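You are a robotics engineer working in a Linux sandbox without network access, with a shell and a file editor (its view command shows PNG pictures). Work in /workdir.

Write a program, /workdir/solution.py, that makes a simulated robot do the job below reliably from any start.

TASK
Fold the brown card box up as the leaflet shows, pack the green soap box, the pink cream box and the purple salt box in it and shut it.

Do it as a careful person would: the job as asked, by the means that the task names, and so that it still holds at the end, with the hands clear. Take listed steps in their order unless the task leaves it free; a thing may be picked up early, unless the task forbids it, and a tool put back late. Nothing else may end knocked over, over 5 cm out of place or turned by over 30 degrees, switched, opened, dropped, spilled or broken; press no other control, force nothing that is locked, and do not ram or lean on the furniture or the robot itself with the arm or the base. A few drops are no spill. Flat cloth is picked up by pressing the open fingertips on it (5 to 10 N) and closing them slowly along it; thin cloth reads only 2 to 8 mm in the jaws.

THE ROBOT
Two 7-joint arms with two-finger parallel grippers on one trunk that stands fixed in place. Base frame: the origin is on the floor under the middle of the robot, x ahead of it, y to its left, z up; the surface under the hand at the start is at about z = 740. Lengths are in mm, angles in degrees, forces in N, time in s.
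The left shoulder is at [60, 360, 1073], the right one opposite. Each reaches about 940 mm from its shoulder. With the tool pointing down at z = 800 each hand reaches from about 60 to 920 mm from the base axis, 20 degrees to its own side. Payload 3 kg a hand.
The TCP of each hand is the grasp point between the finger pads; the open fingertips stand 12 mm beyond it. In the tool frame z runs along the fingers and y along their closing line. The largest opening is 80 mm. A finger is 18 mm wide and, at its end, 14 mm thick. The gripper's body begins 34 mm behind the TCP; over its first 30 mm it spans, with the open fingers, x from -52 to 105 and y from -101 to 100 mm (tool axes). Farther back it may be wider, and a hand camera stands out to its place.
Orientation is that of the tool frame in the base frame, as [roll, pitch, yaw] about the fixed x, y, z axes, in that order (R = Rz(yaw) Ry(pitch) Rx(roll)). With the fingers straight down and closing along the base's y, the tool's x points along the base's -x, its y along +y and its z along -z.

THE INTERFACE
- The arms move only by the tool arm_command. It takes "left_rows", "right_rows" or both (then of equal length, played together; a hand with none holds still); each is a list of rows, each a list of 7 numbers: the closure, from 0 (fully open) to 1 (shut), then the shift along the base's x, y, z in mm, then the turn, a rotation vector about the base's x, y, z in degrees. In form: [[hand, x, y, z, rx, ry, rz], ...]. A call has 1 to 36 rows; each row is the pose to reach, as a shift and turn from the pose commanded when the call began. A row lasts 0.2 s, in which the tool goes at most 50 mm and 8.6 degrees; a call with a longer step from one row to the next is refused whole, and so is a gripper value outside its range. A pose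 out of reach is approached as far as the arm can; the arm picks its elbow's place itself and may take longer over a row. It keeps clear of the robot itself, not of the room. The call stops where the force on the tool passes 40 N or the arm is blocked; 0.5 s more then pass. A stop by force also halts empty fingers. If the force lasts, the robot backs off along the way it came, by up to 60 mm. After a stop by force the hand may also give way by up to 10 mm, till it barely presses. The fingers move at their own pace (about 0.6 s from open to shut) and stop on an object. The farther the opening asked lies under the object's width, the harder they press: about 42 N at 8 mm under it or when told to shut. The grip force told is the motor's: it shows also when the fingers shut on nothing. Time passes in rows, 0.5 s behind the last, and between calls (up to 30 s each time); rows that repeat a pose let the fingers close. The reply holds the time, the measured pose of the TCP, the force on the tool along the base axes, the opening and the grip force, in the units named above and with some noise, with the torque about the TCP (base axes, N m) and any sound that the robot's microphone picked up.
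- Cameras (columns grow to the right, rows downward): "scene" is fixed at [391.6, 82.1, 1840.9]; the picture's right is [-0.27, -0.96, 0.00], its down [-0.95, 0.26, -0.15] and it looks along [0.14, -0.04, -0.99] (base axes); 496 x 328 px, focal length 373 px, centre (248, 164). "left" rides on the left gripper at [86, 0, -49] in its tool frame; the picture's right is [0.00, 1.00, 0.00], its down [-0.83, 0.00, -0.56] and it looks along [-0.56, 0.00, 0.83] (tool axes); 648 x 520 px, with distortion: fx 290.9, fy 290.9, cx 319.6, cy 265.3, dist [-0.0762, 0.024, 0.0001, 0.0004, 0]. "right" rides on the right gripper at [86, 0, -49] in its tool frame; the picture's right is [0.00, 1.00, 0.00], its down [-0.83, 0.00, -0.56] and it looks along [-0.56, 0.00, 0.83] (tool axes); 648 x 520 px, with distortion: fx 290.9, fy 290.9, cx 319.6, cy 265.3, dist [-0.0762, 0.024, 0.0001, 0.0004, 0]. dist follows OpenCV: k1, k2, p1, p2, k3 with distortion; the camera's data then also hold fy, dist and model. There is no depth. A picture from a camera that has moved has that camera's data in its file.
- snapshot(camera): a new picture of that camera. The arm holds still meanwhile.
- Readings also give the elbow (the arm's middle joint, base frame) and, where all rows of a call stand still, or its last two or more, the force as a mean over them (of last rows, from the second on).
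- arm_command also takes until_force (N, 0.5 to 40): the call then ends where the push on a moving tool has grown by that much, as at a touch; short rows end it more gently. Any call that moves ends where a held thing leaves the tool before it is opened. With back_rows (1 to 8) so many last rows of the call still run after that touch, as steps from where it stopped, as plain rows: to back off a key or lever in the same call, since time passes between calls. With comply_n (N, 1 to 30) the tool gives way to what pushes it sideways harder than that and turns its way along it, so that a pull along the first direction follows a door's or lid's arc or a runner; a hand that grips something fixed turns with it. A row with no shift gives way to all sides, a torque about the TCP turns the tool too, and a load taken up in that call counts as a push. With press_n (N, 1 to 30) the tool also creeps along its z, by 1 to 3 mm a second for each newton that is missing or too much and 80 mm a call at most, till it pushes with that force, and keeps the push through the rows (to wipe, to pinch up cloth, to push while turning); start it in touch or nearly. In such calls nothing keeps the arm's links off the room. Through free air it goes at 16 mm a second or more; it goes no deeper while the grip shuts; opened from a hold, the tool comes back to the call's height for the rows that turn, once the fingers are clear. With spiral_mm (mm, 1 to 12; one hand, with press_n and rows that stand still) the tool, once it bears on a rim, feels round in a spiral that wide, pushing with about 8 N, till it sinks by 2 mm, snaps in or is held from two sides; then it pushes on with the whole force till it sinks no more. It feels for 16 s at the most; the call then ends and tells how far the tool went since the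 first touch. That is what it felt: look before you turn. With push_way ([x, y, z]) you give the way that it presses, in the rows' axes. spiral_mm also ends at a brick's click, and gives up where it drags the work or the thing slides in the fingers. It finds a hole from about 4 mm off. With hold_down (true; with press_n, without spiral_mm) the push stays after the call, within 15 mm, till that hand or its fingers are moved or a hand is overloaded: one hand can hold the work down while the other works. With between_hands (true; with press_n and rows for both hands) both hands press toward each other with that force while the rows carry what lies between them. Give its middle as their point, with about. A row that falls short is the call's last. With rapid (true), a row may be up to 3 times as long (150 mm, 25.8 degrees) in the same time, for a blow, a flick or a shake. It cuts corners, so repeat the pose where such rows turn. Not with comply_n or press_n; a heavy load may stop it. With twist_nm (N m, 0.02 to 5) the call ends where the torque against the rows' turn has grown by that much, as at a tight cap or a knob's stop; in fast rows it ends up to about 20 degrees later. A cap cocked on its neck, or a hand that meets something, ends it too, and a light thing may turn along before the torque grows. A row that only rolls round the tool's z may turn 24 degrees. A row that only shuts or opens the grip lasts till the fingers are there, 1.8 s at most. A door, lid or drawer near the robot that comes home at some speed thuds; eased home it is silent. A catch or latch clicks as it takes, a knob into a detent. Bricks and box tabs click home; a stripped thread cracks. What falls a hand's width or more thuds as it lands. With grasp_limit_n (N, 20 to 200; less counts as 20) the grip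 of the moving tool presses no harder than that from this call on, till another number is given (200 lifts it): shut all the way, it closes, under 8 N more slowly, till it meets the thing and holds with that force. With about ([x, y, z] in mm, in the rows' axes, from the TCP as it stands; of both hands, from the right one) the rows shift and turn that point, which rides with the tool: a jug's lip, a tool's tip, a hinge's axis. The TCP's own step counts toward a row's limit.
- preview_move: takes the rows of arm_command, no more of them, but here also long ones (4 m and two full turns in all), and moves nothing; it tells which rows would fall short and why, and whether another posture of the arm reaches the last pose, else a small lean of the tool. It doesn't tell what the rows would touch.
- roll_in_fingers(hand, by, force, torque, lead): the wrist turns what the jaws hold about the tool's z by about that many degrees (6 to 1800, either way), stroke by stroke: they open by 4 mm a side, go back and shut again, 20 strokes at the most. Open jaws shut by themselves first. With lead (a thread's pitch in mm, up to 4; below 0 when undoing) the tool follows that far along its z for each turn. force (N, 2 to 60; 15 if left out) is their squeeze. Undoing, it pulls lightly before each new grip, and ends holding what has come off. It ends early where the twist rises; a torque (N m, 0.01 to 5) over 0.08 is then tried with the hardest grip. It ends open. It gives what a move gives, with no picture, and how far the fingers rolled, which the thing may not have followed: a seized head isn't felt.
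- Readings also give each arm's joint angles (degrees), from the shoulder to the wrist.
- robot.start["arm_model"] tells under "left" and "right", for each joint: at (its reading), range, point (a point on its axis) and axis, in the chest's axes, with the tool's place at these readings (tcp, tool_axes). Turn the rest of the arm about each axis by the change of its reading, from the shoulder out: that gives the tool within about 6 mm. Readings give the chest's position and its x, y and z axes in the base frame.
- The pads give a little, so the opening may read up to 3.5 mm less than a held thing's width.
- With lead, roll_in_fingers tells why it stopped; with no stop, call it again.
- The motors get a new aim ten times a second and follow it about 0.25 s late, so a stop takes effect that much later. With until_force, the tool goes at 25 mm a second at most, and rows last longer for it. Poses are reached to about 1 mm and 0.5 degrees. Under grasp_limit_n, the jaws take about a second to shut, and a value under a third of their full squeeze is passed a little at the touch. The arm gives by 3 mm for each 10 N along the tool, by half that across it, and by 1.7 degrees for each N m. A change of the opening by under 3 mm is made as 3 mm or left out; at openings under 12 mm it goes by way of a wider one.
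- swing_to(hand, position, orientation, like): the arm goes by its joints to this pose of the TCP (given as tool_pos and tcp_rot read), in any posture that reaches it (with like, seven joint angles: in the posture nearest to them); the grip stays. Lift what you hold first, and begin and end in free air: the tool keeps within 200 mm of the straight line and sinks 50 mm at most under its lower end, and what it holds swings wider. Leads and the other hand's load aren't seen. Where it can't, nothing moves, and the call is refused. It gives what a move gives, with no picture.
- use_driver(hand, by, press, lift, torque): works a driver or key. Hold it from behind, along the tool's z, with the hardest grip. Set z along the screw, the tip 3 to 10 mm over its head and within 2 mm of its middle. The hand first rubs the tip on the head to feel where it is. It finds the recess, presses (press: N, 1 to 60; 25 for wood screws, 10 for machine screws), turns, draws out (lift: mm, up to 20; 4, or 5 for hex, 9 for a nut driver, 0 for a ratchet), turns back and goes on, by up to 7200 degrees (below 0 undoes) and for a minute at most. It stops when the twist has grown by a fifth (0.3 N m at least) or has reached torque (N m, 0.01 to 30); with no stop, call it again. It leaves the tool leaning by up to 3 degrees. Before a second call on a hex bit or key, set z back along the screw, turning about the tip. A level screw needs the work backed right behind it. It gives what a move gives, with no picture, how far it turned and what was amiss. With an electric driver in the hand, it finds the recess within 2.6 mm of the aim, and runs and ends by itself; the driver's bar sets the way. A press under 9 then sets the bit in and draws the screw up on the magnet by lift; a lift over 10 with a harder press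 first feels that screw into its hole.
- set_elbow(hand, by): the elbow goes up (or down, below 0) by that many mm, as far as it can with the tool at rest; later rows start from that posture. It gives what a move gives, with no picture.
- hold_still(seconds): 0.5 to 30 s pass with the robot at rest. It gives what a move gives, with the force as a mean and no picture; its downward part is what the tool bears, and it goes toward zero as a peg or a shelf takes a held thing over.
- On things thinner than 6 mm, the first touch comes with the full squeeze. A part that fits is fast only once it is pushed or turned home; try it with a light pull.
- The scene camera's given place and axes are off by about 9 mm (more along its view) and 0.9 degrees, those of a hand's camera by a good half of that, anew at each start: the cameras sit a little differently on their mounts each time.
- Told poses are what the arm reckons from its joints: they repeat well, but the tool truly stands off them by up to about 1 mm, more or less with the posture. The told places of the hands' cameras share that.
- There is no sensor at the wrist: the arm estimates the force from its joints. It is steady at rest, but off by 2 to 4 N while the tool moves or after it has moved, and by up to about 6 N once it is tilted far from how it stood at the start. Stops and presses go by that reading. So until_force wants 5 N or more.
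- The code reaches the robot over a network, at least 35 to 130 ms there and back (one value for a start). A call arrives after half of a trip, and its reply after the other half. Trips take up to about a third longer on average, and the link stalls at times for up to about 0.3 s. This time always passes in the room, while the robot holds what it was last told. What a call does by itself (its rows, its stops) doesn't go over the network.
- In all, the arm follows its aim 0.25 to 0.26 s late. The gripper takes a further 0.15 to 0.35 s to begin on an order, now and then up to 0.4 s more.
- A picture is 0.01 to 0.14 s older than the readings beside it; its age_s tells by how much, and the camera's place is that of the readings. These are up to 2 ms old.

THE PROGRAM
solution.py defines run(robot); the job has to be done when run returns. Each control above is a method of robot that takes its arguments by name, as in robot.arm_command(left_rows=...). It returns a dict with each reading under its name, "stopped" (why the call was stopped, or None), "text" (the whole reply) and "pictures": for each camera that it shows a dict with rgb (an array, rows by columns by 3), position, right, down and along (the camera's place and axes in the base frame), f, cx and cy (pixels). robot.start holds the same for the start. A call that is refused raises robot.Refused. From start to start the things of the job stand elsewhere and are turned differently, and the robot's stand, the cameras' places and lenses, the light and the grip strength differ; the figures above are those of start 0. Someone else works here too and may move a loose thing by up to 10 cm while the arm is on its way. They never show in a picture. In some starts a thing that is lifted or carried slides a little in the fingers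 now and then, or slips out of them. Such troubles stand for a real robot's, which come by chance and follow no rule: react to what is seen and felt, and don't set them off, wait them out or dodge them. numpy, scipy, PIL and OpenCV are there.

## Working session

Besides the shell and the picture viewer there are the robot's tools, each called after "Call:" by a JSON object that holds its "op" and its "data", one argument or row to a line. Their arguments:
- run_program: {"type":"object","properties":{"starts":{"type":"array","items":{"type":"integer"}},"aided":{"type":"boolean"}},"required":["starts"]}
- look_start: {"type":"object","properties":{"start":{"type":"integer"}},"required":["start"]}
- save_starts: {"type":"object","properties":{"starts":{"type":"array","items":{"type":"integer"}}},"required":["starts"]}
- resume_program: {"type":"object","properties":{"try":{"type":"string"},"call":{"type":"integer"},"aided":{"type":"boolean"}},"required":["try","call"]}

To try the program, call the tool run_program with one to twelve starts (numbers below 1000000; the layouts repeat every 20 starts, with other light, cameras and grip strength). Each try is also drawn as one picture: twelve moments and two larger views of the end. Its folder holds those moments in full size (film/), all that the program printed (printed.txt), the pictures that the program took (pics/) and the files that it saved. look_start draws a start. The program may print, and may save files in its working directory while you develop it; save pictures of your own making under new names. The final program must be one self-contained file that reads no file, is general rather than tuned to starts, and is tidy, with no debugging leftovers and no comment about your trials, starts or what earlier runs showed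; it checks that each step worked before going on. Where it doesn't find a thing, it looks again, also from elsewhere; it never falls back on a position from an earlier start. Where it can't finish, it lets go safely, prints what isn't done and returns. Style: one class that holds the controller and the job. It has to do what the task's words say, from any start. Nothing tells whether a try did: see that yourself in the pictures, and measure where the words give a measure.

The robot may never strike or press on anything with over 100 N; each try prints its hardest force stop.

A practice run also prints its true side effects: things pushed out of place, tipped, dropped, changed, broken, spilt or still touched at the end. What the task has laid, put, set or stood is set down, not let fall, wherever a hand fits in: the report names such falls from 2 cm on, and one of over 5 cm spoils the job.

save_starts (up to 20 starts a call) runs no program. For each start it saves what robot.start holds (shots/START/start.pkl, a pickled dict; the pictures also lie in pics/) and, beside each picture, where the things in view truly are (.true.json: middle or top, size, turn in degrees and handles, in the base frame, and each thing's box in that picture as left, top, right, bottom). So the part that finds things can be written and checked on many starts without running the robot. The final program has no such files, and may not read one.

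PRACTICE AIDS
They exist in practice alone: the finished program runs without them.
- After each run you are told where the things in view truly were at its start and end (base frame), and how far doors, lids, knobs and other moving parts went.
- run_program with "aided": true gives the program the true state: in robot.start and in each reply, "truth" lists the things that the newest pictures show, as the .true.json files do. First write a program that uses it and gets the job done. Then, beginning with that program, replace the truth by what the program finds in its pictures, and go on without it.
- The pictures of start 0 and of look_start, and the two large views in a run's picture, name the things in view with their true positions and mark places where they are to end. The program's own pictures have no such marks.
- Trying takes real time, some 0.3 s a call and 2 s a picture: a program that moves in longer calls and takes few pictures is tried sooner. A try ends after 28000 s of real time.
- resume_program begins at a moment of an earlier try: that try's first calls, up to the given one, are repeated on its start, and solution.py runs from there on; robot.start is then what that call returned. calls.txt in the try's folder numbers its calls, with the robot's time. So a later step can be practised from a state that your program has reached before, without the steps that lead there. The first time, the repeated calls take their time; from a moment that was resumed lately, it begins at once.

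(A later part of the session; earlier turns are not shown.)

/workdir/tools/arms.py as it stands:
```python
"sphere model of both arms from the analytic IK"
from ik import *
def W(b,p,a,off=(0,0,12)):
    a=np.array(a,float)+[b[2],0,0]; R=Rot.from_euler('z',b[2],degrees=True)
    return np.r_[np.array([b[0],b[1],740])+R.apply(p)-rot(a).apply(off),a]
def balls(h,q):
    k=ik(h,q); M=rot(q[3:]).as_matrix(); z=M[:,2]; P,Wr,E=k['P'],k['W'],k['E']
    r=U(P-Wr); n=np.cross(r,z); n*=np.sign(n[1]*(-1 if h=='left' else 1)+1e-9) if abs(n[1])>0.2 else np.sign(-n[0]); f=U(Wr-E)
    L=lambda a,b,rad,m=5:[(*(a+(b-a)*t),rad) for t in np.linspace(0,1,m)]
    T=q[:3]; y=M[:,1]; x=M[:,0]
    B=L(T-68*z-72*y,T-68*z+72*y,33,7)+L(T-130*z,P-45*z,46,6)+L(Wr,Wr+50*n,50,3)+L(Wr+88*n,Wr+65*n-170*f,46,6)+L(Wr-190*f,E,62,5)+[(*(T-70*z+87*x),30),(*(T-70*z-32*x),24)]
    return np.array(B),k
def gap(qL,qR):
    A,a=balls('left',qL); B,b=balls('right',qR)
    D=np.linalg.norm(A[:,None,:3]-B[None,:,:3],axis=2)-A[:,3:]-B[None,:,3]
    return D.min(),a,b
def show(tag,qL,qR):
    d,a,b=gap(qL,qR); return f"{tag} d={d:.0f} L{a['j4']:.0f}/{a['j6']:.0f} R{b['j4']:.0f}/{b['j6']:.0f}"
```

```bash
cd /workdir; cat src/e_job.py
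```

```text
    # ------------------------------------------------------------------ holding and moving the box

    def holds(self, hand, part):
        return self.hold is not None and (self.hold.hand, self.hold.part) == (hand, part)

    def attach(self, hand, part):
        pose = self.measured(hand)
        self.hold = SimpleNamespace(hand=hand, part=part, point=self.tip(pose), heading=pose[3] - self.box[2])

    def track(self):
        """Follow the box by the hand that holds it."""
        pose = self.measured(self.hold.hand)
        self.box[2] = pose[3] - self.hold.heading
        self.box[:2] += spin(self.box[2]).apply(self.tip(pose) - self.hold.point)[:2]

    def lift_off(self, hand):
        """Open the hand if it holds the box, and lift it clear."""
        if self.hold and self.hold.hand == hand:
            self.hold = None
            self.grip(hand, max(self.aim[hand][6], 32), rows=3)
        self.go(hand, self.shifted(hand, (0, 0, 25)), step=12)
        self.go(hand, self.risen(hand, 130))
        self.resync([hand])

    def let_go(self):
        if self.hold:
            self.lift_off(self.hold.hand)

    def hover(self, spots, creases=()):
        """Bring hands to their spots above the box and look, until the box stays where it was aimed at."""
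        for _ in range(4):
            self.move(**{hand: [self.risen(hand, 130), self.at(*spot)] for hand, spot in spots.items()})
            self.resync(spots)
            if self.locate(*spots, creases=creases) < 25:
                return
        raise RuntimeError("the box keeps moving")

    def inspect(self, hand, spot, *creases):
        """Look at the held box from a spot above it and measure the named creases."""
        self.track()
        self.go(hand, self.at(*spot))
        moved = self.locate(hand, creases=creases)
        self.attach(self.hold.hand, self.hold.part)
        return moved

    def expect(self, crease, least):
        if self.folds[crease] < least:
            raise RuntimeError(f"the crease stands at only {self.folds[crease]:.0f} degrees")

    def bear_down(self, hand, point, angles, depth):
        """Put the fingertips on the card at a point and press."""
        self.go(hand, self.at((*point, 9), angles), step=25)
        if not self.go(hand, self.at((*point, -3), angles), step=3, until_force=7):
            raise RuntimeError("no card was felt under the fingers")
        self.go(hand, self.shifted(hand, (0, 0, -depth)), step=4)

    def press_harder(self, brace):
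        """Bring the holding hand's push to full strength, braced against a shove; a pressing arm strays outward."""
        hand = self.hold.hand
        inward = (self.local(SHOULDERS[hand]) - self.tip(self.aim[hand]))[:2]
        for share in (1, 0):
            depth = (HOLDING_FORCE - self.reading[hand + "_ft_force"][2]) / 2.6
            if share or depth > 1:
                shift = share * brace + 0.25 * depth * inward / np.linalg.norm(inward)
                self.go(hand, self.shifted(hand, (*shift, -depth)), step=4)

    def hold_base(self):
        if self.holds(LEFT, "base"):
            return
        self.let_go()
        self.hover({LEFT: ((0, 85, 130), HOLD_BASE, 0, OPEN), RIGHT: FRONT_VIEW}, self.wall_creases())
        self.bear_down(LEFT, (0, 85), HOLD_BASE, 8)
        self.attach(LEFT, "base")
        if self.inspect(RIGHT, FRONT_VIEW) > 12:
            raise RuntimeError("the blank has been moved")

    def wall_creases(self):
        return [name for name in (("side", NEAR), ("side", FAR), "front") if self.folds[name]]

    def pinch(self, hand, part):
        """Take hold of the rolled front wall or of a raised side; the other hand keeps aside."""
        if self.holds(hand, part):
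            return
        self.let_go()
        other = LEFT if hand == RIGHT else RIGHT
        self.go(other, *self.parked(other))
        (x, y, z), angles = ((0, -88, 18), UPRIGHT) if part == "front" else ((88 * part[1], -30, 24), (270, 0, 0))
        self.hover({hand: ((x, y, 140), angles, 0, 40)}, ["back"] if self.folds["back"] else ())
        self.go(hand, self.at((x, y, 72), angles), self.at((x, y, z), angles), step=25)
        self.grip(hand, 0, rows=5)
        self.attach(hand, part)
        if part == "front":
            self.hold.point[1] = -88.2
            self.track()
            self.check_pinch()

    def check_pinch(self):
        if not 7 < self.opening(self.hold.hand) < 13:
            raise RuntimeError("the front wall is not between the fingers")

    def held_at(self, lift, tipped=0):
        """The holding hand's waypoint for the box lifted, and tipped about the foot of its back wall."""
        foot = vec(0, 92, 0)
        point = foot + Rotation.from_euler("x", -tipped, degrees=True).apply(self.hold.point - foot)
        return self.at(point + (0, 0, lift), (self.hold.heading, 0, tipped))

    def slide_to(self, box):
        """Slide the pinched box over the table."""
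        self.go(self.hold.hand, self.held_at(0))
        self.box = box.copy()
        try:
            self.go(self.hold.hand, self.held_at(0), step=20, turn=4)
        finally:
            self.track()

    def bring_to(self, station, hand, part):
        """Take the box to where a stage's work can be done, if it is not there."""
        if self.plan(station) is not None:
            self.pinch(hand, part)
            if (box := self.plan(station)) is not None:
                self.slide_to(box)

    # ------------------------------------------------------------------ folding

    def peel(self, hand, crease, outward, width, angles, dip, arc):
        """Lift a flat panel by the friction of a finger's side on its edge, while the other hand presses."""
        facing = np.sign(attitude(angles).apply((0, -1, 0))[:2] @ outward)

        def spot(out, z):
            return self.at((*crease + out * outward, z), (*angles[:2], 1.5 * facing), 14 * facing, gap=0)

        self.track()
        self.go(hand, spot(width + 5, 85), spot(width + 3, 20))
        sole = 9 * sin(angles[1])
        for beside in (3, 7):
            self.go(hand, spot(width + beside, sole + 6), step=20)
            self.go(hand, spot(width + beside, sole - 3), step=1.5, until_force=5)
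            if self.tip(self.aim[hand], 14 * facing)[2] < sole + 2.2:
                break
        self.go(hand, self.shifted(hand, (0, 0, 0.4)))
        self.press_harder(outward)
        level = self.tip(self.aim[hand], 14 * facing)[2]
        self.track()
        way = [spot(width, level), spot(width - 7, level - dip)]
        more = min(self.failures, 2) + 2 * (outward[0] < 0)
        way += [spot((width - 7 - more * min(a / 15, 1)) * cos(a), level + width * sin(a) - 0.1 * a) for a in arc]
        self.go(hand, *way, step=10)
        self.track()
        return facing

    def fold_up(self, hand, crease, outward, width, angles, tilt, dip, last, seconds):
        """Peel a panel up, get behind it and bend it to the last angle, from which it springs back."""
        crease, outward = vec(*crease), vec(*outward)
        facing = self.peel(hand, crease, outward, width, angles, dip, (0.1, 3, 8, 15, 25, 35, 45, 55))

        def spot(out, z, leaning=tilt):
            return self.at((*crease + out * outward, z), (angles[0], leaning, 0), 14 * facing)

        def behind(a):
            if a <= 90:
                return spot((width - 4.5) * cos(a) + 1.5 * sin(a), width * sin(a) - 11)
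            return spot((width - 10) * cos(a) + 1.5 * sin(a), 1.5 + (width - 10) * sin(a) - 1.5 * cos(a))

        low, arc = 4 + 6 * sin(tilt), [24, 32, 40, 50, 62, 75, *range(90, min(last, 135) + 1, 15), last]
        self.go(hand, spot(width + 5, 36, angles[1]), spot(width + 5, low), spot(width - 5, low + 1),
                *map(behind, arc), step=20)
        self.wait(seconds)
        self.go(hand, *[behind(a) for a in arc[::-1] if a >= 75], spot(width / 2, 50), spot(width / 2, 85))

    def raise_side(self, side):
        self.hold_base()
        dip = 1 if side == FAR else -0.5
        self.fold_up(RIGHT, (86.5 * side, -72), (side, 0), 58.5, (270, 8 * (side == NEAR), 0), 10, dip, 160, 5)
        self.folds.update({("side", side): 87, ("front ear", side): -20, ("back ear", side): -20})
        self.inspect(RIGHT, FRONT_VIEW, ("side", side), ("front ear", side))
        if self.folds["side", side] < 30:
            self.folds["front ear", side] = self.folds["back ear", side] = 0
        self.expect(("side", side), 81)

    def place_blank(self, side):
        self.bring_to(WALL_STATION, RIGHT, ("side", side))
        self.hold_base()
        if self.slack(self.box[None], WALL_STATION)[0] < -15:
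            raise RuntimeError("the blank is not where there is room to fold it")

    def fold_front_ear(self, side):
        """Swing the ear in with one finger, then straddle the side so that it stays upright while the ear is creased."""
        self.hold_base()
        self.track()
        swing = [(126, -128, 95), (126, -128, 26)]
        swing += [(88 - 46 * sin(a), -97 - 46 * cos(a), 26) for a in (-30, -10, 10, 30, 50, 65, 80)]
        way = [self.at((side * x, y, z), (270, 12, -20 * side), 29 * side, gap=30) for x, y, z in swing]
        self.go(RIGHT, *way[:2], step=25)
        self.go(RIGHT, *way[2:])

        def astride(*points):
            return [self.at((side * x, y, z), (270, 20, 0), -15 * side) for x, y, z in points]

        self.go(RIGHT, *astride((98, -99, 28), (98, -89, 29), (89, -84, 30), (88, -50, 31)), step=20)
        self.wait(1.5)
        self.go(RIGHT, *astride((88.5, -88, 30), (93, -104, 34), (98, -115, 90)), step=25)
        self.folds["front ear", side] = 82
        self.inspect(RIGHT, FRONT_VIEW, ("front ear", side), ("side", side))
        self.expect(("front ear", side), 50)

    def lift_front(self):
        """Crease the front wall a little, so that a finger gets under it."""
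        self.hold_base()
        self.go(RIGHT, self.at((0, -222, 120), UPRIGHT, 14, gap=0))
        self.peel(RIGHT, vec(0, -91.5), vec(0, -1), 122, UPRIGHT, 0, (2, 5, 10, 17, 25, 33, 42, 52, 62))
        self.go(RIGHT, self.at((0, -185, 115), UPRIGHT, 14), step=25)
        self.folds["front"] = 16
        self.inspect(RIGHT, ((0, -215, 140), UPRIGHT), "front")
        self.expect("front", 8)

    def roll_front(self):
        """Stand the front wall up, roll the inner wall over the ears and squeeze it down."""
        def spot(y, z, roll, finger, gap=np.nan):
            return self.at((0, y, z), (180, 0, -roll), finger, gap)

        def rolling(front, curl, out):
            top = vec(-91.5 - 58 * cos(front), 1.5 + 58 * sin(front))
            top += 6.8 * vec(-cos(front + 0.6 * curl), sin(front + 0.6 * curl))
            slope = front + curl
            off = 1.5 + 7 * abs(sin(slope - 145))
            return spot(*top + out * vec(-cos(slope), sin(slope)) - off * vec(sin(slope), cos(slope)), 35, 28)

        def tucking(curl, out, roll):
            pad = vec(-91.5, 59.5) + 6.8 * vec(sin(0.55 * curl), cos(0.55 * curl))
            pad += out * vec(sin(curl), cos(curl)) + 1.5 * vec(-cos(curl), sin(curl))
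            gap = (pad[0] + 93.5) / cos(roll)
            return spot(*pad - gap / 2 * vec(cos(roll), sin(roll)), roll, 0, gap)

        self.hold_base()
        self.track()
        self.go(RIGHT, spot(-222, 140, 0, 14, 0), spot(-222, 70, 0, 14), spot(-220, 7, 0, 14), step=30)
        self.go(RIGHT, spot(-209, 8, 0, 14), spot(-205, 24, 0, 14), spot(-198, 40, 3, 14), spot(-187, 55, 8, 14), step=20)
        self.go(RIGHT, spot(-161, 77, 15, 34, 40), spot(-137, 85, 25, 34), step=10)
        self.go(RIGHT, spot(-115, 78, 30, 34), spot(-97, 69, 30, 34), spot(-92, 69, 30, 34), step=15)
        self.folds["front"] = 55
        self.wait(2)
        self.track()
        self.go(RIGHT, spot(-115, 72, 30, 34), spot(-138, 98, 35, 34, 42), step=15)
        self.go(RIGHT, rolling(66, 12, 41), rolling(73, 22, 41), rolling(78, 35, 40), rolling(78, 50, 39),
                rolling(79, 62, 38), spot(-60, 80, 35, 28), step=12)
        self.go(RIGHT, spot(-59, 66, 35, 28), step=6)
        self.track()
        self.hold = None
        self.go(LEFT, self.at((0, 85, 14), HOLD_BASE), self.at((0, 230, 130), HOLD_BASE))
        self.resync([LEFT])
        self.go(RIGHT, tucking(105, 27, 30), tucking(115, 28, 22), tucking(125, 29, 15), tucking(135, 29, 8),
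                tucking(145, 30, 0), tucking(155, 30, 0), tucking(165, 30, 0), *[spot(-88, 29, 0, 0, 6)] * 4, step=8)
        if not 8 < self.opening(RIGHT) < 26:
            raise RuntimeError("the inner wall did not go down")
        self.folds.update({"front": 90, "top": 90, "inner": 85, ("front ear", NEAR): 90, ("front ear", FAR): 90,
                           ("side", NEAR): 90, ("side", FAR): 90})
        self.go(RIGHT, *[spot(-83, 37, 0, 0, 20)] * 3, *[spot(-79, 37, 0, 0, 30)] * 3, step=8)

    def lock_tabs(self):
        """Squeeze the inner wall against the front wall and push its two tabs into their slots."""
        def astride(z, gap, rows=1, y=-86):
            return [self.at((0, y, z), UPRIGHT, gap=gap)] * rows

        if self.tip(self.aim[RIGHT])[2] > 60:
            self.hover({RIGHT: ((0, -79, 140), UPRIGHT, 0, 44)})
            self.go(RIGHT, *astride(72, 44, y=-79))
        self.go(RIGHT, *astride(16, np.nan, y=-79), step=8)
        self.go(RIGHT, *astride(16, 0, 6))
        for _ in range(7):
            if self.opening(RIGHT) > 11.5:
                self.go(RIGHT, *astride(16, self.opening(RIGHT) + 1, 3))
                self.go(RIGHT, *astride(16, 0, 4))
        for gap in (7, 6, 8, 5):
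            if self.clicks < 2:
                self.go(RIGHT, *astride(17, 15, 2), *astride(17, gap, 5), *astride(8, gap, 2), step=4.5)
        self.go(RIGHT, *astride(8, 15, 3), *astride(3, 15, 2), step=3)
        self.go(RIGHT, *astride(17, 15), *astride(17, 0, 4))
        self.attach(RIGHT, "front")
        self.hold.point[1] = -88.2
        self.track()
        self.check_pinch()
        if self.clicks < 2:
            raise RuntimeError("the tabs did not click home")
        self.folds["inner"] = 90

    def fold_back_ear(self, side):
        def around(a, z=36):
            off = 16 * abs(cos(a)) + 10 * abs(sin(a))
            point = (side * (86.5 - 40 * sin(a) + off * cos(a)), 89 + 40 * cos(a) + off * sin(a), z)
            return self.at(point, (90, 6, 0), gap=0)

        self.pinch(RIGHT, "front")
        self.bring_to(EAR_STATIONS[side], RIGHT, "front")
        self.go(RIGHT, self.held_at(-9), step=5)
        self.inspect(LEFT, BACK_VIEW, ("back ear", side))
        self.go(LEFT, around(-45, 100), *map(around, (-45, -20, 5, 30, 55, 80, 105, 130, 145, 158)), step=30)
        self.wait(2.5)
        self.go(LEFT, around(130), around(105), around(80), around(70, 100), step=30)
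        self.folds["back ear", side] = 92
        self.inspect(LEFT, BACK_VIEW, ("back ear", side))
        self.expect(("back ear", side), 50)

    def fold_back_wall(self):
        """Tip the tray onto its back wall, which lies on the table, and stand it down again."""
        self.pinch(LEFT, "front")
        self.bring_to(TIPPING_STATION, LEFT, "front")
        self.folds["back"] = 30
        try:
            self.go(LEFT, *[self.held_at(1, angle) for angle in range(0, 91, 5)], step=25, turn=5.1)
            self.wait(4)
        finally:
            tipped = self.aim[LEFT][5]
            self.go(LEFT, *[self.held_at(1, angle) for angle in (*np.arange(tipped, 0, -5), 0)], step=25, turn=5.1)
        self.let_go()
        self.hover({LEFT: SIDE_VIEW}, ["back"])
        self.expect("back", 12)

    # ------------------------------------------------------------------ packing

    def over_carton(self, kind, z, gap=np.nan):
        """Waypoint across the carton with the fingertips z above its underside."""
        carton, heading = self.cartons[kind], np.clip(CARTONS[kind][3] + self.box[2], 200, 280)
        return vec(*carton.place + (0, 0, z + TIP), carton.yaw + 180 * round((heading - carton.yaw) / 180), 0, 0, gap)

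    def seek(self, kind):
        """Stand the right hand above the carton, where it has just been seen; a poor sight is tried from aside."""
        lookouts = [vec(x, y, self.table + 290, 180, -15, 0, OPEN) for x, y in LOOKOUTS]
        aside = 0
        for _ in range(10):
            known = self.cartons.get(kind)
            if known:
                spot = self.over_carton(kind, 110, known.size[1] + 20)
                spot[:3] += spin(spot[3]).apply((0, aside, 0))
                self.go(RIGHT, self.risen(RIGHT, 110), spot)
                del self.cartons[kind]
            elif lookouts:
                self.go(RIGHT, self.risen(RIGHT, 130), lookouts.pop(0))
            else:
                break
            self.resync([RIGHT])
            seen = self.find_carton(self.look(RIGHT), kind)
            if seen:
                self.cartons[kind] = seen
                moved = np.linalg.norm(seen.place - known.place) if known else np.inf
                if moved < 25 and seen.misfit < 1.5 or aside and moved < 5:
                    return seen
                aside = 0 if moved >= 25 else -35 if aside > 0 else 35
        raise RuntimeError("it cannot be found")

    def is_packed(self, kind):
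        carton, slot = self.cartons[kind], CARTONS[kind][2]
        corners = spin(carton.yaw).apply((np.indices((2, 2, 1)).reshape(3, -1).T - 0.5) * carton.size) + carton.place
        near_slot = np.linalg.norm(self.local(carton.place)[:2] - slot) < 8
        return near_slot and np.abs(self.local(corners)[:, :2] - (0, 2)).max() < 75

    def pack(self, kind):
        for margin in (20, 12, 8, 8):
            carton = self.seek(kind)
            if self.is_packed(kind):
                return
            depth, gap = carton.size[2] - 9, carton.size[1] + margin
            self.go(RIGHT, self.over_carton(kind, 90, gap), self.over_carton(kind, depth + 25), step=30)
            if self.go(RIGHT, self.over_carton(kind, depth), step=5, until_force=12):
                continue
            self.grip(RIGHT, 0, rows=6, grasp_limit_n=20)
            if abs(self.opening(RIGHT) - carton.size[1]) < 5:
                self.put_in(kind, depth)
            else:
                self.grip(RIGHT, carton.size[1] + 12, grasp_limit_n=200)
        if not (self.seek(kind) and self.is_packed(kind)):
            raise RuntimeError("it does not lie in its place in the box")

    def put_in(self, kind, depth):
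        """Carry the gripped carton to its place and set it down; if that fails, set it back where it was."""
        carton, (_, _, slot, heading) = self.cartons[kind], CARTONS[kind]

        def over_slot(z):
            return self.at((*slot, CARD + depth + z), (heading, 0, 0))

        try:
            self.go(RIGHT, self.over_carton(kind, depth + 15), self.over_carton(kind, depth + 70), step=25)
            self.go(RIGHT, over_slot(70), step=30)
            self.locate(LEFT)
            self.go(RIGHT, over_slot(70), over_slot(14), step=20)
            self.go(RIGHT, over_slot(-0.5), step=4, until_force=10)
            if self.tip(self.aim[RIGHT])[2] > CARD + depth + 6:
                raise RuntimeError("something is in its way")
            carton.place, carton.yaw = self.world(vec(*slot, CARD)), heading + self.box[2]
        except RuntimeError as trouble:
            print(f"{CARTONS[kind][0]}: {trouble}")
            self.go(RIGHT, self.risen(RIGHT, depth + 75))
            if abs(self.opening(RIGHT) - carton.size[1]) < 5:
                self.go(RIGHT, self.over_carton(kind, depth + 75), self.over_carton(kind, depth + 25), step=30)
                self.go(RIGHT, self.over_carton(kind, depth), step=5, until_force=10)
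        self.grip(RIGHT, carton.size[1] + 5, grasp_limit_n=200)
        self.go(RIGHT, self.shifted(RIGHT, (0, 0, 25)), self.risen(RIGHT, 110), step=25)
        self.locate(LEFT)

    # ------------------------------------------------------------------ shutting

    def place_tray(self, station):
        self.bring_to(station, RIGHT, "front")
        self.hold_lid()
        if self.slack(self.box[None], station)[0] < -15:
            raise RuntimeError("the box is not where there is room to shut it")

    def hold_lid(self):
        """Press the lid flat on the table, so that its wings and flap can be creased."""
        if self.holds(RIGHT, "lid"):
            return
        self.let_go()
        self.hover({RIGHT: ((0, -20, 170), HOLD_LID, 0, 76)}, ["back"])
        self.go(RIGHT, *[self.at((0, y, z), HOLD_LID) for y, z in ((150, 130), (154, 50), (160, 22))], step=25)
        self.folds["back"] = 0.1
        self.bear_down(RIGHT, (0, 163), HOLD_LID, 6)
        self.attach(RIGHT, "lid")
        if self.inspect(LEFT, LID_VIEW) > 20:
            raise RuntimeError("the box has been moved")

    def fold_wing(self, side):
        self.hold_lid()
        self.fold_up(LEFT, (81.7 * side, 288), (side, 0), 51.3, (90, 21, 0), 21, 1, 165, 4)
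        self.folds["wing", side] = 96
        self.inspect(LEFT, LID_VIEW, ("wing", side))
        self.expect(("wing", side), 88)

    def fold_flap(self):
        self.hold_lid()
        self.go(LEFT, self.at((0, 385, 110), (135, 0, 0), gap=0))
        self.fold_up(LEFT, (0, 323), (0, 1), 48, UPRIGHT, 0, 1, 105, 2)
        self.folds["flap"] = 56
        self.inspect(LEFT, LID_VIEW, "flap")
        self.expect("flap", 42)

    def on_flap(self, back, lid, flap, roll):
        """The right hand's waypoint with a finger on the flap's outside, for the given crease angles."""
        slope = back + lid + flap
        hinge = vec(91.5, 1.5) + 58.2 * vec(cos(back), sin(back)) + 173.3 * vec(cos(back + lid), sin(back + lid))
        hinge += 1.5 * vec(sin(slope), -cos(slope))
        out, drop, finger = (48, 8, 40) if slope < 90 else (40, 0, 40) if slope < 180 - roll else (26, 0, 54)
        return self.at((0, *hinge + out * vec(cos(slope), sin(slope)) - (0, drop)), (180, 0, roll), finger, OPEN)

    def cupping(self, roll, y=93.5, z=45):
        """The left hand's waypoint with one finger behind the back wall and the other over the lid."""
        return self.at((0, y, z), (180, 0, roll), 40, OPEN)

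    def shut_lid(self):
        """Swing the lid over by its flap, tuck the flap in behind the front wall and press the lid home."""
        self.let_go()
        self.move(self.parked(LEFT), [self.risen(RIGHT, 130)])
        self.hover({RIGHT: ((0, 250, 170), (200, 0, 0), 0, OPEN)}, ["back"])
        self.go(RIGHT, self.at((0, 364, 100), UPRIGHT, 40), self.at((0, 364, 33), UPRIGHT, 40))
        for stage in ([(0, 0, 56, 0), (0, 0, 66, 0), (3, 10, 66, 0)], [(12, 18, 64, 0), (25, 28, 62, 0)],
                      [(38, 38, 61, 0), (50, 47, 60, 0)], [(62, 55, 60, -10), (74, 62, 60, -20), (84, 67, 62, -25)]):
            self.go(RIGHT, *[self.on_flap(*angles) for angles in stage], step=12)
        self.folds.update(back=86, lid=61, flap=86)
        self.go(LEFT, self.at((0, 240, 170), (150, 0, 0), gap=OPEN))
        self.locate(LEFT, creases=["back", "lid"])
        self.expect("back", 70)
        self.go(LEFT, self.cupping(20, 230, 130), self.cupping(44, 130, 60), self.cupping(44, 110, 45), step=30)
        self.go(LEFT, self.cupping(42), step=6)
        for stage, roll in (([(88, 68, 80)], 38), ([(90, 68, 92), (90, 68, 104)], 34), ([(90, 73, 103), (90, 78, 100)], 22)):
            self.move([self.cupping(roll)], [self.on_flap(*angles, -25) for angles in stage], step=6, turn=4)
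        self.go(RIGHT, self.shifted(RIGHT, (0, -25, 8)), step=6)
        self.go(RIGHT, self.shifted(RIGHT, (0, -60, 30)))
        self.go(LEFT, self.cupping(17), self.cupping(12), self.cupping(12, z=42), step=3, turn=2)
        self.wait(5)
        self.go(LEFT, self.cupping(12, 100, 50), self.cupping(12, 130, 130), step=8)
        self.folds.update(back=89, lid=92, flap=88)
        self.hover({LEFT: ((0, 200, 170), (90, 0, 0)), RIGHT: ((0, -200, 170), (270, 0, 0))}, ["back", "lid"])
        self.expect("lid", 174 - self.folds["back"])

    # ------------------------------------------------------------------ the job

    def survey(self):
        """Find the blank, learn how the hand cameras sit on their mounts, and map the table."""
        def views_from(left, right):
            self.move([vec(*left[:2], self.table + left[2], *left[3:], 0, OPEN)],
                      [vec(*right[:2], self.table + right[2], *right[3:], 0, OPEN)])
            return [self.look(LEFT), self.look(RIGHT)]

        self.mounts = {camera: np.zeros(6) for camera in self.mounts}
        views = views_from((380, 300, 290, 180, -15), (380, -170, 290, 180, -15))
        if self.search(views, range(-90, 91, 4)) < 0.6:
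            views = views_from((520, 360, 330, 180, -15), (520, -60, 330, 180, -15))
            self.search(views + [self.look("scene")], range(-180, 180, 4))
        x, y = min(self.box[0], 520), self.box[1]
        views += views_from((x, y + 220, 260, 90, -10), (x, y - 200, 260, 270, -10))
        views += views_from((x - 20, y + 200, 200, 180, -5), (x - 20, y - 170, 200, 180, -5))
        if self.fit(views, calibrate=True, spans=(16, 8, 4, 3)) < 300 or not all(self.agrees([view]) for view in views):
            raise RuntimeError("the blank is not seen alike from all sides")
        self.map_room(views)
        self.note_cartons(views)

    def steps(self):
        yield "find the blank", self.survey
        first = NEAR if self.box[2] > -15 else FAR
        yield "raise the first side", partial(self.raise_side, first)
        yield "bring the blank within reach", partial(self.place_blank, first)
        yield "raise the second side", partial(self.raise_side, -first)
        yield "fold the far front ear", partial(self.fold_front_ear, FAR)
        yield "fold the near front ear", partial(self.fold_front_ear, NEAR)
        yield "lift the front wall", self.lift_front
        yield "roll the inner wall in", self.roll_front
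        yield "lock the tabs", self.lock_tabs
        yield "fold the near back ear", partial(self.fold_back_ear, NEAR)
        yield "fold the far back ear", partial(self.fold_back_ear, FAR)
        yield "fold the back wall", self.fold_back_wall
        for kind, (name, *_) in CARTONS.items():
            yield f"pack the {name}", partial(self.pack, kind)
        yield "lay the lid out", partial(self.place_tray, WING_STATION)
        yield "fold the near wing", partial(self.fold_wing, NEAR)
        yield "bring the lid within reach", partial(self.place_tray, LID_STATION)
        yield "fold the far wing", partial(self.fold_wing, FAR)
        yield "fold the flap", self.fold_flap
        yield "shut the lid", self.shut_lid

    def attempt(self, name, step):
        for self.failures in range(5):
            try:
                step()
                return True
            except (RuntimeError, self.robot.Refused) as trouble:
                print(f"Trouble trying to {name}: {trouble}.")
                self.withdraw()
        return False

    def withdraw(self):
        """Lift both hands clear, the working one first."""
        for hand in sorted(self.aim, key=lambda hand: bool(self.hold) and self.hold.hand == hand):
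            with suppress(RuntimeError, self.robot.Refused):
                self.lift_off(hand)

    def run(self):
        steps = self.steps()
        for name, step in steps:
            if not self.attempt(name, step):
                print("Not done:", ", ".join([name, *[later for later, _ in steps]]) + ".")
                break
        else:
            print("The box is folded, packed and shut.")
        with suppress(RuntimeError, self.robot.Refused):
            self.move(self.parked(LEFT), self.parked(RIGHT))


def run(robot):
    BoxPacker(robot).run()
```

```bash
cd /workdir; python dev/mk.py dev maxt=7 && cd tools && python mock.py | tail -5; cat ../dev/mk.py | head -60
```

```text
The box is folded, packed and shut.
045_start0 446 221
"mk.py final | dev [until=STEP] [maxt=N] [RUN:markprefix[:as step] ...]"
import sys,glob,pickle
src=''.join(open(f).read() for f in sorted(glob.glob('/workdir/src/?_*.py')))
if sys.argv[1]=='dev':
    res=[]; o=dict(until=None,maxt='4',exp=None)
    for a in sys.argv[2:]:
        if '=' in a: k,v=a.split('='); o[k]=v; continue
        r,m,*z=a.split(':'); run=sorted(glob.glob(f'/workdir/runs/{r}' if 'start' in r else f'/workdir/runs/{r}*'))[-1]; M=pickle.load(open(run+'/marks.pkl','rb'))
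        name=[k for k in M if m in k][0]; res.append((z[0] if z else name,pickle.dumps(M[name]).hex())); print('resume',run.split('/')[-1],M[name]['n'],name)
    src+=open('/workdir/dev/harness.py').read()+f"RESUME={res!r}\nUNTIL={o['until']!r}\nMAXT={o['maxt']}\n"
    if o['exp']: src+=open(f"/workdir/dev/{o['exp']}.py").read()
open('/workdir/solution.py','w').write(src); compile(src,'s','exec')
```

Call:
{"op": "run_program", "data": {
  "starts": [44,47,53,57,59,51,52,54,55,56,58,41],
  "aided": true
}}

```text
start 44: the program ran to its end; ended at 285 s after 185 calls; force stops 3, the hardest at 50 N; side effects: none; picture: runs/051_start44/film.png
truly, at the start (base frame, mm): brown card box middle [514.0, 197.0, 741.0], turned -2.0 degrees; green soap box middle [382.0, -138.0, 751.0], turned -79.0 degrees; brown card box inside top [515.0, 198.0, 743.0], turned -2.0 degrees; pink cream box middle [592.0, -130.0, 751.0], turned 94.0 degrees; purple salt box middle [754.0, -129.0, 751.0], turned 71.0 degrees; brown card box back wall middle [520.0, 317.0, 741.0], turned to -0.0 degrees (shut 90.0, open 0.0); brown card box right back ear middle [635.0, 309.0, 741.0], turned to 0.0 degrees (shut 90.0, open 0.0); brown card box left back ear middle [404.0, 319.0, 741.0], turned to 0.0 degrees (shut 90.0, open 0.0); brown card box right side middle [630.0, 192.0, 741.0], turned to -0.0 degrees (shut 90.0, open 0.0); brown card box left side middle [399.0, 202.0, 741.0], turned to 0.0 degrees (shut 90.0, open 0.0); brown card box lid middle [524.0, 433.0, 741.0], turned to 0.0 degrees (shut 90.0, open 0.0); brown card box front wall middle [509.0, 76.0, 741.0], turned to -0.0 degrees (shut 90.0, open 0.0); brown card box right lid wing middle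 [629.0, 432.0, 741.0], turned to 0.0 degrees (shut 90.0, open 0.0); brown card box left lid wing middle [420.0, 441.0, 741.0], turned to 0.0 degrees (shut 90.0, open 0.0); brown card box right front ear middle [625.0, 74.0, 741.0], turned to -0.0 degrees (shut 90.0, open 0.0); brown card box left front ear middle [394.0, 84.0, 741.0], turned to -0.0 degrees (shut 90.0, open 0.0)
truly, at the end (base frame, mm): brown card box middle [484.0, 191.0, 741.0], turned 7.0 degrees; green soap box middle [382.0, -138.0, 751.0], turned -79.0 degrees; brown card box inside top [484.0, 193.0, 743.0], turned 7.0 degrees; pink cream box middle [592.0, -130.0, 751.0], turned 94.0 degrees; purple salt box middle [754.0, -129.0, 751.0], turned 71.0 degrees; brown card box lid flap middle [445.0, 536.0, 742.0], turned to 0.2 degrees (shut 90.0, open 0.0); brown card box lid middle [457.0, 426.0, 742.0], turned to -0.0 degrees (shut 90.0, open 0.0); brown card box left lid wing middle [353.0, 418.0, 742.0], turned to 0.2 degrees (shut 90.0, open 0.0); brown card box right lid wing middle [561.0, 442.0, 742.0], turned to 0.1 degrees (shut 90.0, open 0.0); brown card box left back ear middle [370.0, 293.0, 770.0], turned to -29.1 degrees (shut 90.0, open 0.0); brown card box back wall middle [471.0, 311.0, 742.0], turned to 0.0 degrees (shut 90.0, open 0.0); brown card box right back ear middle [568.0, 318.0, 770.0], turned to -17.4 degrees (shut 90.0, open 0.0); brown card box left side middle [397.0, 181.0, 771.0], turned to 87.5 degrees (shut 90.0, open 0.0); brown card box right side middle [572.0, 201.0, 771.0], turned to 85.7 degrees (shut 90.0, open 0.0)
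truly, parts that move: brown card box back wall turns from 90 (shut) to 0 (open) degrees: -0 at the start, -1.8 to 2.1 on the way, 0 at the end; brown card box right back ear turns from 90 (shut) to 0 (open) degrees: 0 at the start, -42 to 0.1 on the way, -17.4 at the end; brown card box left back ear turns from 90 (shut) to 0 (open) degrees: 0 at the start, -59 to 0.1 on the way, -29.1 at the end; brown card box right side turns from 90 (shut) to 0 (open) degrees: -0 at the start, -0 to 150.5 on the way, 85.7 at the end; brown card box left side turns from 90 (shut) to 0 (open) degrees: 0 at the start, 0 to 155.2 on the way, 87.5 at the end; brown card box lid turns from 90 (shut) to 0 (open) degrees: 0 at the start, -0.8 to 2.2 on the way, -0 at the end; brown card box front wall turns from 90 (shut) to 0 (open) degrees: -0 at the start, -0 to 90.8 on the way, 50.9 at the end; brown card box right lid wing turns from 90 (shut) to 0 (open) degrees: 0 at the start, 0 to 0.1 on the way, 0.1 at the end
Trouble trying to roll the inner wall in: a move was cut short (stopped in row 7 (right hand): the held thing left the tool; the commanded pose is now the measured one).
Trouble trying to roll the inner wall in: a move was cut short (stopped in row 3 (right hand): the force on the tool passed its limit at 50 N (the readings are from after the stop); the commanded pose is now the measured one).
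Trouble trying to roll the inner wall in: a move was cut short (stopped in row 3 (right hand): the force on the tool passed its limit at 40 N (the readings are from after the stop); the commanded pose is now the measured one).
Trouble trying to roll the inner wall in: a move was cut short (stopped in row 3 (right hand): the force on the tool passed its limit at 47 N (the readings are from after the stop); the commanded pose is now the measured one).
Trouble trying to roll the inner wall in: the box is not seen where it was.
Not done: roll the inner wall in, lock the tabs, fold the near back ear, fold the far back ear, fold the back wall, pack the green soap box, pack the pink cream box, pack the purple salt box, lay the lid out, fold the near wing, bring the lid within reach, fold the far wing, fold the flap, shut the lid.

start 47: the program ran to its end; ended at 507 s after 287 calls; force stops 0; side effects: none; picture: runs/051_start47/film.png
truly, at the start (base frame, mm): brown card box middle [609.0, 166.0, 741.0], turned -9.0 degrees; green soap box middle [518.0, -100.0, 751.0], turned 36.0 degrees; brown card box inside top [610.0, 167.0, 743.0], turned -9.0 degrees; pink cream box middle [660.0, -251.0, 751.0], turned 20.0 degrees; purple salt box middle [695.0, -88.0, 751.0], turned 54.0 degrees; brown card box left side middle [495.0, 184.0, 741.0], turned to 0.0 degrees (shut 90.0, open 0.0); brown card box left back ear middle [514.0, 300.0, 741.0], turned to 0.0 degrees (shut 90.0, open 0.0); brown card box left front ear middle [476.0, 68.0, 741.0], turned to -0.0 degrees (shut 90.0, open 0.0); brown card box back wall middle [629.0, 285.0, 741.0], turned to -0.0 degrees (shut 90.0, open 0.0); brown card box front wall middle [590.0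, 47.0, 741.0], turned to -0.0 degrees (shut 90.0, open 0.0); brown card box wall top middle [585.0, 15.0, 741.0], turned to -0.0 degrees (shut 90.0, open 0.0); brown card box right side middle [723.0, 147.0, 741.0], turned to -0.0 degrees (shut 90.0, open 0.0); brown card box left lid wing middle [545.0, 419.0, 741.0], turned to 0.0 degrees (shut 90.0, open 0.0); brown card box inner wall middle [579.0, -17.0, 741.0], turned to -0.0 degrees (shut 90.0, open 0.0); brown card box right back ear middle [742.0, 263.0, 741.0], turned to 0.0 degrees (shut 90.0, open 0.0); brown card box lid middle [647.0, 399.0, 741.0], turned to 0.0 degrees (shut 90.0, open 0.0)
truly, at the end (base frame, mm): brown card box wall top middle [553.0, -232.0, 800.0], turned to 86.6 degrees (shut 90.0, open 0.0); brown card box front wall middle [553.0, -236.0, 771.0], turned to 89.5 degrees (shut 90.0, open 0.0); brown card box inner wall middle [553.0, -228.0, 771.0], turned to 92.7 degrees (shut 90.0, open 0.0); brown card box left side middle [464.0, -146.0, 771.0], turned to 89.5 degrees (shut 90.0, open 0.0); brown card box left lid wing middle [472.0, -142.0, 775.0], turned to 96.7 degrees (shut 90.0, open 0.0); brown card box lid middle [551.0, -137.0, 798.0], turned to 93.3 degrees (shut 90.0, open 0.0)
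truly, parts that move: brown card box left side turns from 90 (shut) to 0 (open) degrees: 0 at the start, 0 to 154.7 on the way, 89.5 at the end; brown card box left back ear turns from 90 (shut) to 0 (open) degrees: 0 at the start, -57.4 to 157.4 on the way, 89.6 at the end; brown card box left front ear turns from 90 (shut) to 0 (open) degrees: -0 at the start, -57.4 to 149.9 on the way, 89.6 at the end; brown card box back wall turns from 90 (shut) to 0 (open) degrees: -0 at the start, -0.2 to 88.2 on the way, 87.9 at the end; brown card box front wall turns from 90 (shut) to 0 (open) degrees: -0 at the start, -0 to 90.7 on the way, 89.5 at the end; brown card box wall top turns from 90 (shut) to 0 (open) degrees: -0 at the start, -0 to 94 on the way, 86.6 at the end; brown card box right side turns from 90 (shut) to 0 (open) degrees: -0 at the start, -0 to 151.2 on the way, 89.5 at the end; brown card box left lid wing turns from 90 (shut) to 0 (open) degrees: 0 at the start, 0 to 167.5 on the way, 96.7 at the end
The box is folded, packed and shut.

start 53: the program ran to its end; ended at 665 s after 390 calls; force stops 1, the hardest at 40 N; side effects: none; picture: runs/051_start53/film.png
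truly, at the start (base frame, mm): brown card box middle [590.0, 206.0, 741.0], turned -12.0 degrees; green soap box middle [599.0, -218.0, 751.0], turned 44.0 degrees; brown card box inside top [590.0, 208.0, 743.0], turned -12.0 degrees; pink cream box middle [712.0, -271.0, 751.0], turned -9.0 degrees; purple salt box middle [811.0, -100.0, 751.0], turned 46.0 degrees; brown card box back wall middle [615.0, 325.0, 741.0], turned to -0.0 degrees (shut 90.0, open 0.0); brown card box left back ear middle [502.0, 346.0, 741.0], turned to 0.0 degrees (shut 90.0, open 0.0); brown card box right back ear middle [728.0, 297.0, 741.0], turned to 0.0 degrees (shut 90.0, open 0.0); brown card box left side middle [477.0, 231.0, 741.0], turned to -0.0 degrees (shut 90.0, open 0.0); brown card box lid middle [639.0, 438.0, 741.0], turned to 0.0 degrees (shut 90.0, open 0.0); brown card box right side middle [703.0, 182.0, 741.0], turned to -0.0 degrees (shut 90.0, open 0.0); brown card box left lid wing middle [537.0, 463.0, 741.0], turned to 0.0 degrees (shut 90.0, open 0.0); brown card box right lid wing middle [743.0, 419.0, 741.0], turned to 0.0 degrees (shut 90.0, open 0.0); brown card box front wall middle [565.0, 88.0, 741.0], turned to -0.0 degrees (shut 90.0, open 0.0); brown card box left front ear middle [453.0, 115.0, 741.0], turned to -0.0 degrees (shut 90.0, open 0.0); brown card box wall top middle [558.0, 57.0, 741.0], turned to -0.0 degrees (shut 90.0, open 0.0)
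truly, at the end (base frame, mm): brown card box wall top middle [557.0, -235.0, 800.0], turned to 85.3 degrees (shut 90.0, open 0.0); brown card box front wall middle [557.0, -238.0, 771.0], turned to 89.5 degrees (shut 90.0, open 0.0); brown card box inner wall middle [557.0, -231.0, 771.0], turned to 94.0 degrees (shut 90.0, open 0.0); brown card box left side middle [467.0, -149.0, 771.0], turned to 89.5 degrees (shut 90.0, open 0.0); brown card box left lid wing middle [474.0, -145.0, 775.0], turned to 95.6 degrees (shut 90.0, open 0.0); brown card box lid middle [554.0, -139.0, 798.0], turned to 93.3 degrees (shut 90.0, open 0.0)
truly, parts that move: brown card box back wall turns from 90 (shut) to 0 (open) degrees: -0 at the start, -0.2 to 89.5 on the way, 87.9 at the end; brown card box left back ear turns from 90 (shut) to 0 (open) degrees: 0 at the start, -58.1 to 157.5 on the way, 89.6 at the end; brown card box right back ear turns from 90 (shut) to 0 (open) degrees: 0 at the start, -35 to 156.8 on the way, 89.7 at the end; brown card box left side turns from 90 (shut) to 0 (open) degrees: -0 at the start, -0 to 154.9 on the way, 89.5 at the end; brown card box lid turns from 90 (shut) to 0 (open) degrees: 0 at the start, -2.5 to 93.3 on the way, 93.3 at the end; brown card box right side turns from 90 (shut) to 0 (open) degrees: -0 at the start, -0 to 148.7 on the way, 89.5 at the end; brown card box left lid wing turns from 90 (shut) to 0 (open) degrees: 0 at the start, 0 to 165.3 on the way, 95.6 at the end; brown card box right lid wing turns from 90 (shut) to 0 (open) degrees: 0 at the start, 0 to 165.1 on the way, 95.6 at the end
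Trouble trying to raise the first side: a move was cut short (stopped in row 6 (left hand): the force on the tool passed its limit at 40 N (the readings are from after the stop); the commanded pose is now the measured one).
Trouble trying to lift the front wall: the crease stands at only 7 degrees.
pink cream box: a move was cut short (stopped in row 8 (right hand): the held thing left the tool; the commanded pose is now the measured one)
purple salt box: something is in its way
Trouble trying to fold the far wing: the crease stands at only 2 degrees.
The box is folded, packed and shut.

start 57: the program ran to its end; ended at 70 s after 68 calls; force stops 1, the hardest at 40 N; side effects: none; picture: runs/051_start57/film.png
truly, at the start (base frame, mm): brown card box middle [439.0, 46.0, 741.0], turned 21.0 degrees; green soap box middle [494.0, -261.0, 751.0], turned 26.0 degrees; brown card box inside top [439.0, 47.0, 743.0], turned 21.0 degrees; pink cream box middle [412.0, -391.0, 751.0], turned -136.0 degrees; purple salt box middle [605.0, -242.0, 751.0], turned -135.0 degrees; brown card box left side middle [331.0, 4.0, 741.0], turned to 0.0 degrees (shut 90.0, open 0.0); brown card box back wall middle [396.0, 158.0, 741.0], turned to -0.0 degrees (shut 90.0, open 0.0); brown card box left back ear middle [289.0, 114.0, 741.0], turned to 0.0 degrees (shut 90.0, open 0.0); brown card box front wall middle [483.0, -67.0, 741.0], turned to -0.0 degrees (shut 90.0, open 0.0); brown card box right side middle [547.0, 87.0, 741.0], turned to -0.0 degrees (shut 90.0, open 0.0); brown card box left front ear middle [374.0, -106.0, 741.0], turned to -0.0 degrees (shut 90.0, open 0.0); brown card box wall top middle [494.0, -97.0, 741.0], turned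 to -0.0 degrees (shut 90.0, open 0.0); brown card box right back ear middle [505.0, 197.0, 741.0], turned to 0.0 degrees (shut 90.0, open 0.0); brown card box right front ear middle [589.0, -23.0, 741.0], turned to -0.0 degrees (shut 90.0, open 0.0); brown card box inner wall middle [506.0, -127.0, 741.0], turned to -0.0 degrees (shut 90.0, open 0.0); brown card box lid middle [354.0, 266.0, 741.0], turned to -0.0 degrees (shut 90.0, open 0.0)
truly, at the end (base frame, mm): brown card box middle [459.0, 56.0, 741.0], turned 29.0 degrees; green soap box middle [494.0, -261.0, 751.0], turned 26.0 degrees; brown card box inside top [458.0, 58.0, 743.0], turned 29.0 degrees; pink cream box middle [412.0, -391.0, 751.0], turned -136.0 degrees; purple salt box middle [605.0, -242.0, 751.0], turned -135.0 degrees; brown card box right lid wing middle [436.0, 317.0, 742.0], turned to 0.1 degrees (shut 90.0, open 0.0); brown card box lid flap middle [293.0, 361.0, 741.0], turned to -0.0 degrees (shut 90.0, open 0.0); brown card box lid middle [346.0, 264.0, 741.0], turned to -0.0 degrees (shut 90.0, open 0.0); brown card box right back ear middle [504.0, 215.0, 742.0], turned to 0.1 degrees (shut 90.0, open 0.0); brown card box back wall middle [401.0, 163.0, 741.0], turned to 0.0 degrees (shut 90.0, open 0.0); brown card box left lid wing middle [252.0, 217.0, 742.0], turned to 0.1 degrees (shut 90.0, open 0.0); brown card box left back ear middle [318.0, 114.0, 769.0], turned to -0.9 degrees (shut 90.0, open 0.0); brown card box left front ear middle [431.0, -93.0, 769.0], turned to -0.9 degrees (shut 90.0, open 0.0); brown card box inner wall middle [547.0, -106.0, 742.0], turned to -0.0 degrees (shut 90.0, open 0.0); brown card box right side middle [561.0, 112.0, 742.0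], turned to 0.1 degrees (shut 90.0, open 0.0); brown card box wall top middle [532.0, -78.0, 742.0], turned to -0.1 degrees (shut 90.0, open 0.0)
truly, parts that move: brown card box left side turns from 90 (shut) to 0 (open) degrees: 0 at the start, 0 to 138.7 on the way, 71.6 at the end; brown card box back wall turns from 90 (shut) to 0 (open) degrees: -0 at the start, -0 to -0 on the way, 0 at the end; brown card box left back ear turns from 90 (shut) to 0 (open) degrees: 0 at the start, -6.8 to 0 on the way, -0.9 at the end; brown card box front wall turns from 90 (shut) to 0 (open) degrees: -0 at the start, -0 to 0.3 on the way, 0.1 at the end; brown card box right side turns from 90 (shut) to 0 (open) degrees: -0 at the start, -0 to 0.1 on the way, 0.1 at the end; brown card box left front ear turns from 90 (shut) to 0 (open) degrees: -0 at the start, -6.6 to -0 on the way, -0.9 at the end; brown card box wall top turns from 90 (shut) to 0 (open) degrees: -0 at the start, -0.1 to -0 on the way, -0.1 at the end; brown card box right back ear turns from 90 (shut) to 0 (open) degrees: 0 at the start, 0 to 0.1 on the way, 0.1 at the end
Trouble trying to raise the first side: a move was cut short (stopped in row 17 (left hand): the force on the tool passed its limit at 40 N (the readings are from after the stop); the commanded pose is now the measured one).
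Trouble trying to raise the first side: the box is not seen where it was.
Trouble trying to raise the first side: the box is not seen where it was.
Trouble trying to raise the first side: the box is not seen where it was.
Trouble trying to raise the first side: the box is not seen where it was.
Not done: raise the first side, bring the blank within reach, raise the second side, fold the far front ear, fold the near front ear, lift the front wall, roll the inner wall in, lock the tabs, fold the near back ear, fold the far back ear, fold the back wall, pack the green soap box, pack the pink cream box, pack the purple salt box, lay the lid out, fold the near wing, bring the lid within reach, fold the far wing, fold the flap, shut the lid.

start 59: the program ran to its end; ended at 335 s after 189 calls; force stops 0; side effects: none; picture: runs/051_start59/film.png
truly, at the start (base frame, mm): brown card box middle [453.0, 136.0, 741.0], turned -2.0 degrees; green soap box middle [510.0, -344.0, 751.0], turned 150.0 degrees; brown card box inside top [453.0, 138.0, 743.0], turned -2.0 degrees; pink cream box middle [416.0, -308.0, 751.0], turned 109.0 degrees; purple salt box middle [530.0, -172.0, 751.0], turned -20.0 degrees; brown card box right side middle [568.0, 131.0, 741.0], turned to -0.0 degrees (shut 90.0, open 0.0); brown card box right front ear middle [563.0, 14.0, 741.0], turned to -0.0 degrees (shut 90.0, open 0.0); brown card box right back ear middle [573.0, 249.0, 741.0], turned to 0.0 degrees (shut 90.0, open 0.0); leaflet middle [791.0, 249.0, 873.0], turned -110.0 degrees; brown card box front wall middle [447.0, 15.0, 741.0], turned to -0.0 degrees (shut 90.0, open 0.0); brown card box wall top middle [446.0, -17.0, 741.0], turned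 to -0.0 degrees (shut 90.0, open 0.0); brown card box back wall middle [458.0, 257.0, 741.0], turned to -0.0 degrees (shut 90.0, open 0.0); brown card box inner wall middle [445.0, -49.0, 741.0], turned to -0.0 degrees (shut 90.0, open 0.0); brown card box left side middle [337.0, 141.0, 741.0], turned to -0.0 degrees (shut 90.0, open 0.0); brown card box right lid wing middle [567.0, 371.0, 741.0], turned to 0.0 degrees (shut 90.0, open 0.0); brown card box left front ear middle [332.0, 23.0, 741.0], turned to -0.0 degrees (shut 90.0, open 0.0)
truly, at the end (base frame, mm): brown card box middle [457.0, 183.0, 742.0], turned -5.0 degrees; green soap box middle [510.0, -344.0, 751.0], turned 150.0 degrees; brown card box inside top [457.0, 185.0, 743.0], turned -5.0 degrees; pink cream box middle [416.0, -308.0, 751.0], turned 109.0 degrees; purple salt box middle [530.0, -172.0, 751.0], turned -20.0 degrees; brown card box lid flap middle [489.0, 529.0, 742.0], turned to 0.0 degrees (shut 90.0, open 0.0); brown card box left lid wing middle [374.0, 431.0, 742.0], turned to 0.1 degrees (shut 90.0, open 0.0); brown card box lid middle [479.0, 418.0, 741.0], turned to 0.1 degrees (shut 90.0, open 0.0); brown card box left back ear middle [364.0, 305.0, 770.0], turned to -32.1 degrees (shut 90.0, open 0.0); brown card box right lid wing middle [583.0, 412.0, 742.0], turned to 0.1 degrees (shut 90.0, open 0.0); brown card box back wall middle [468.0, 303.0, 742.0], turned to -0.2 degrees (shut 90.0, open 0.0); brown card box right back ear middle [569.0, 288.0, 770.0], turned to -25.6 degrees (shut 90.0, open 0.0); brown card box left side middle [369.0, 191.0, 771.0], turned to 86.1 degrees (shut 90.0, open 0.0); brown card box right side middle [545.0, 175.0, 771.0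], turned to 85.4 degrees (shut 90.0, open 0.0)
truly, parts that move: brown card box right side turns from 90 (shut) to 0 (open) degrees: -0 at the start, -0 to 154.1 on the way, 85.4 at the end; brown card box right front ear turns from 90 (shut) to 0 (open) degrees: -0 at the start, -55.3 to 150.4 on the way, 81.9 at the end; brown card box right back ear turns from 90 (shut) to 0 (open) degrees: 0 at the start, -55.3 to 0.1 on the way, -25.6 at the end; brown card box front wall turns from 90 (shut) to 0 (open) degrees: -0 at the start, -0.2 to 37.5 on the way, 5.8 at the end; brown card box wall top turns from 90 (shut) to 0 (open) degrees: -0 at the start, -0 to 147.7 on the way, 75.2 at the end; brown card box back wall turns from 90 (shut) to 0 (open) degrees: -0 at the start, -1.3 to 0.1 on the way, -0.2 at the end; brown card box inner wall turns from 90 (shut) to 0 (open) degrees: -0 at the start, -1.6 to 17.8 on the way, 5.2 at the end; brown card box left side turns from 90 (shut) to 0 (open) degrees: -0 at the start, -0 to 156.7 on the way, 86.1 at the end
Trouble trying to lock the tabs: the front wall is not between the fingers.
Trouble trying to lock the tabs: the front wall is not between the fingers.
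Trouble trying to lock the tabs: the front wall is not between the fingers.
Trouble trying to lock the tabs: the front wall is not between the fingers.
Trouble trying to lock the tabs: the front wall is not between the fingers.
Not done: lock the tabs, fold the near back ear, fold the far back ear, fold the back wall, pack the green soap box, pack the pink cream box, pack the purple salt box, lay the lid out, fold the near wing, bring the lid within reach, fold the far wing, fold the flap, shut the lid.

start 51: the program ran to its end; ended at 145 s after 110 calls; force stops 1, the hardest at 40 N; side effects: none; picture: runs/051_start51/film.png
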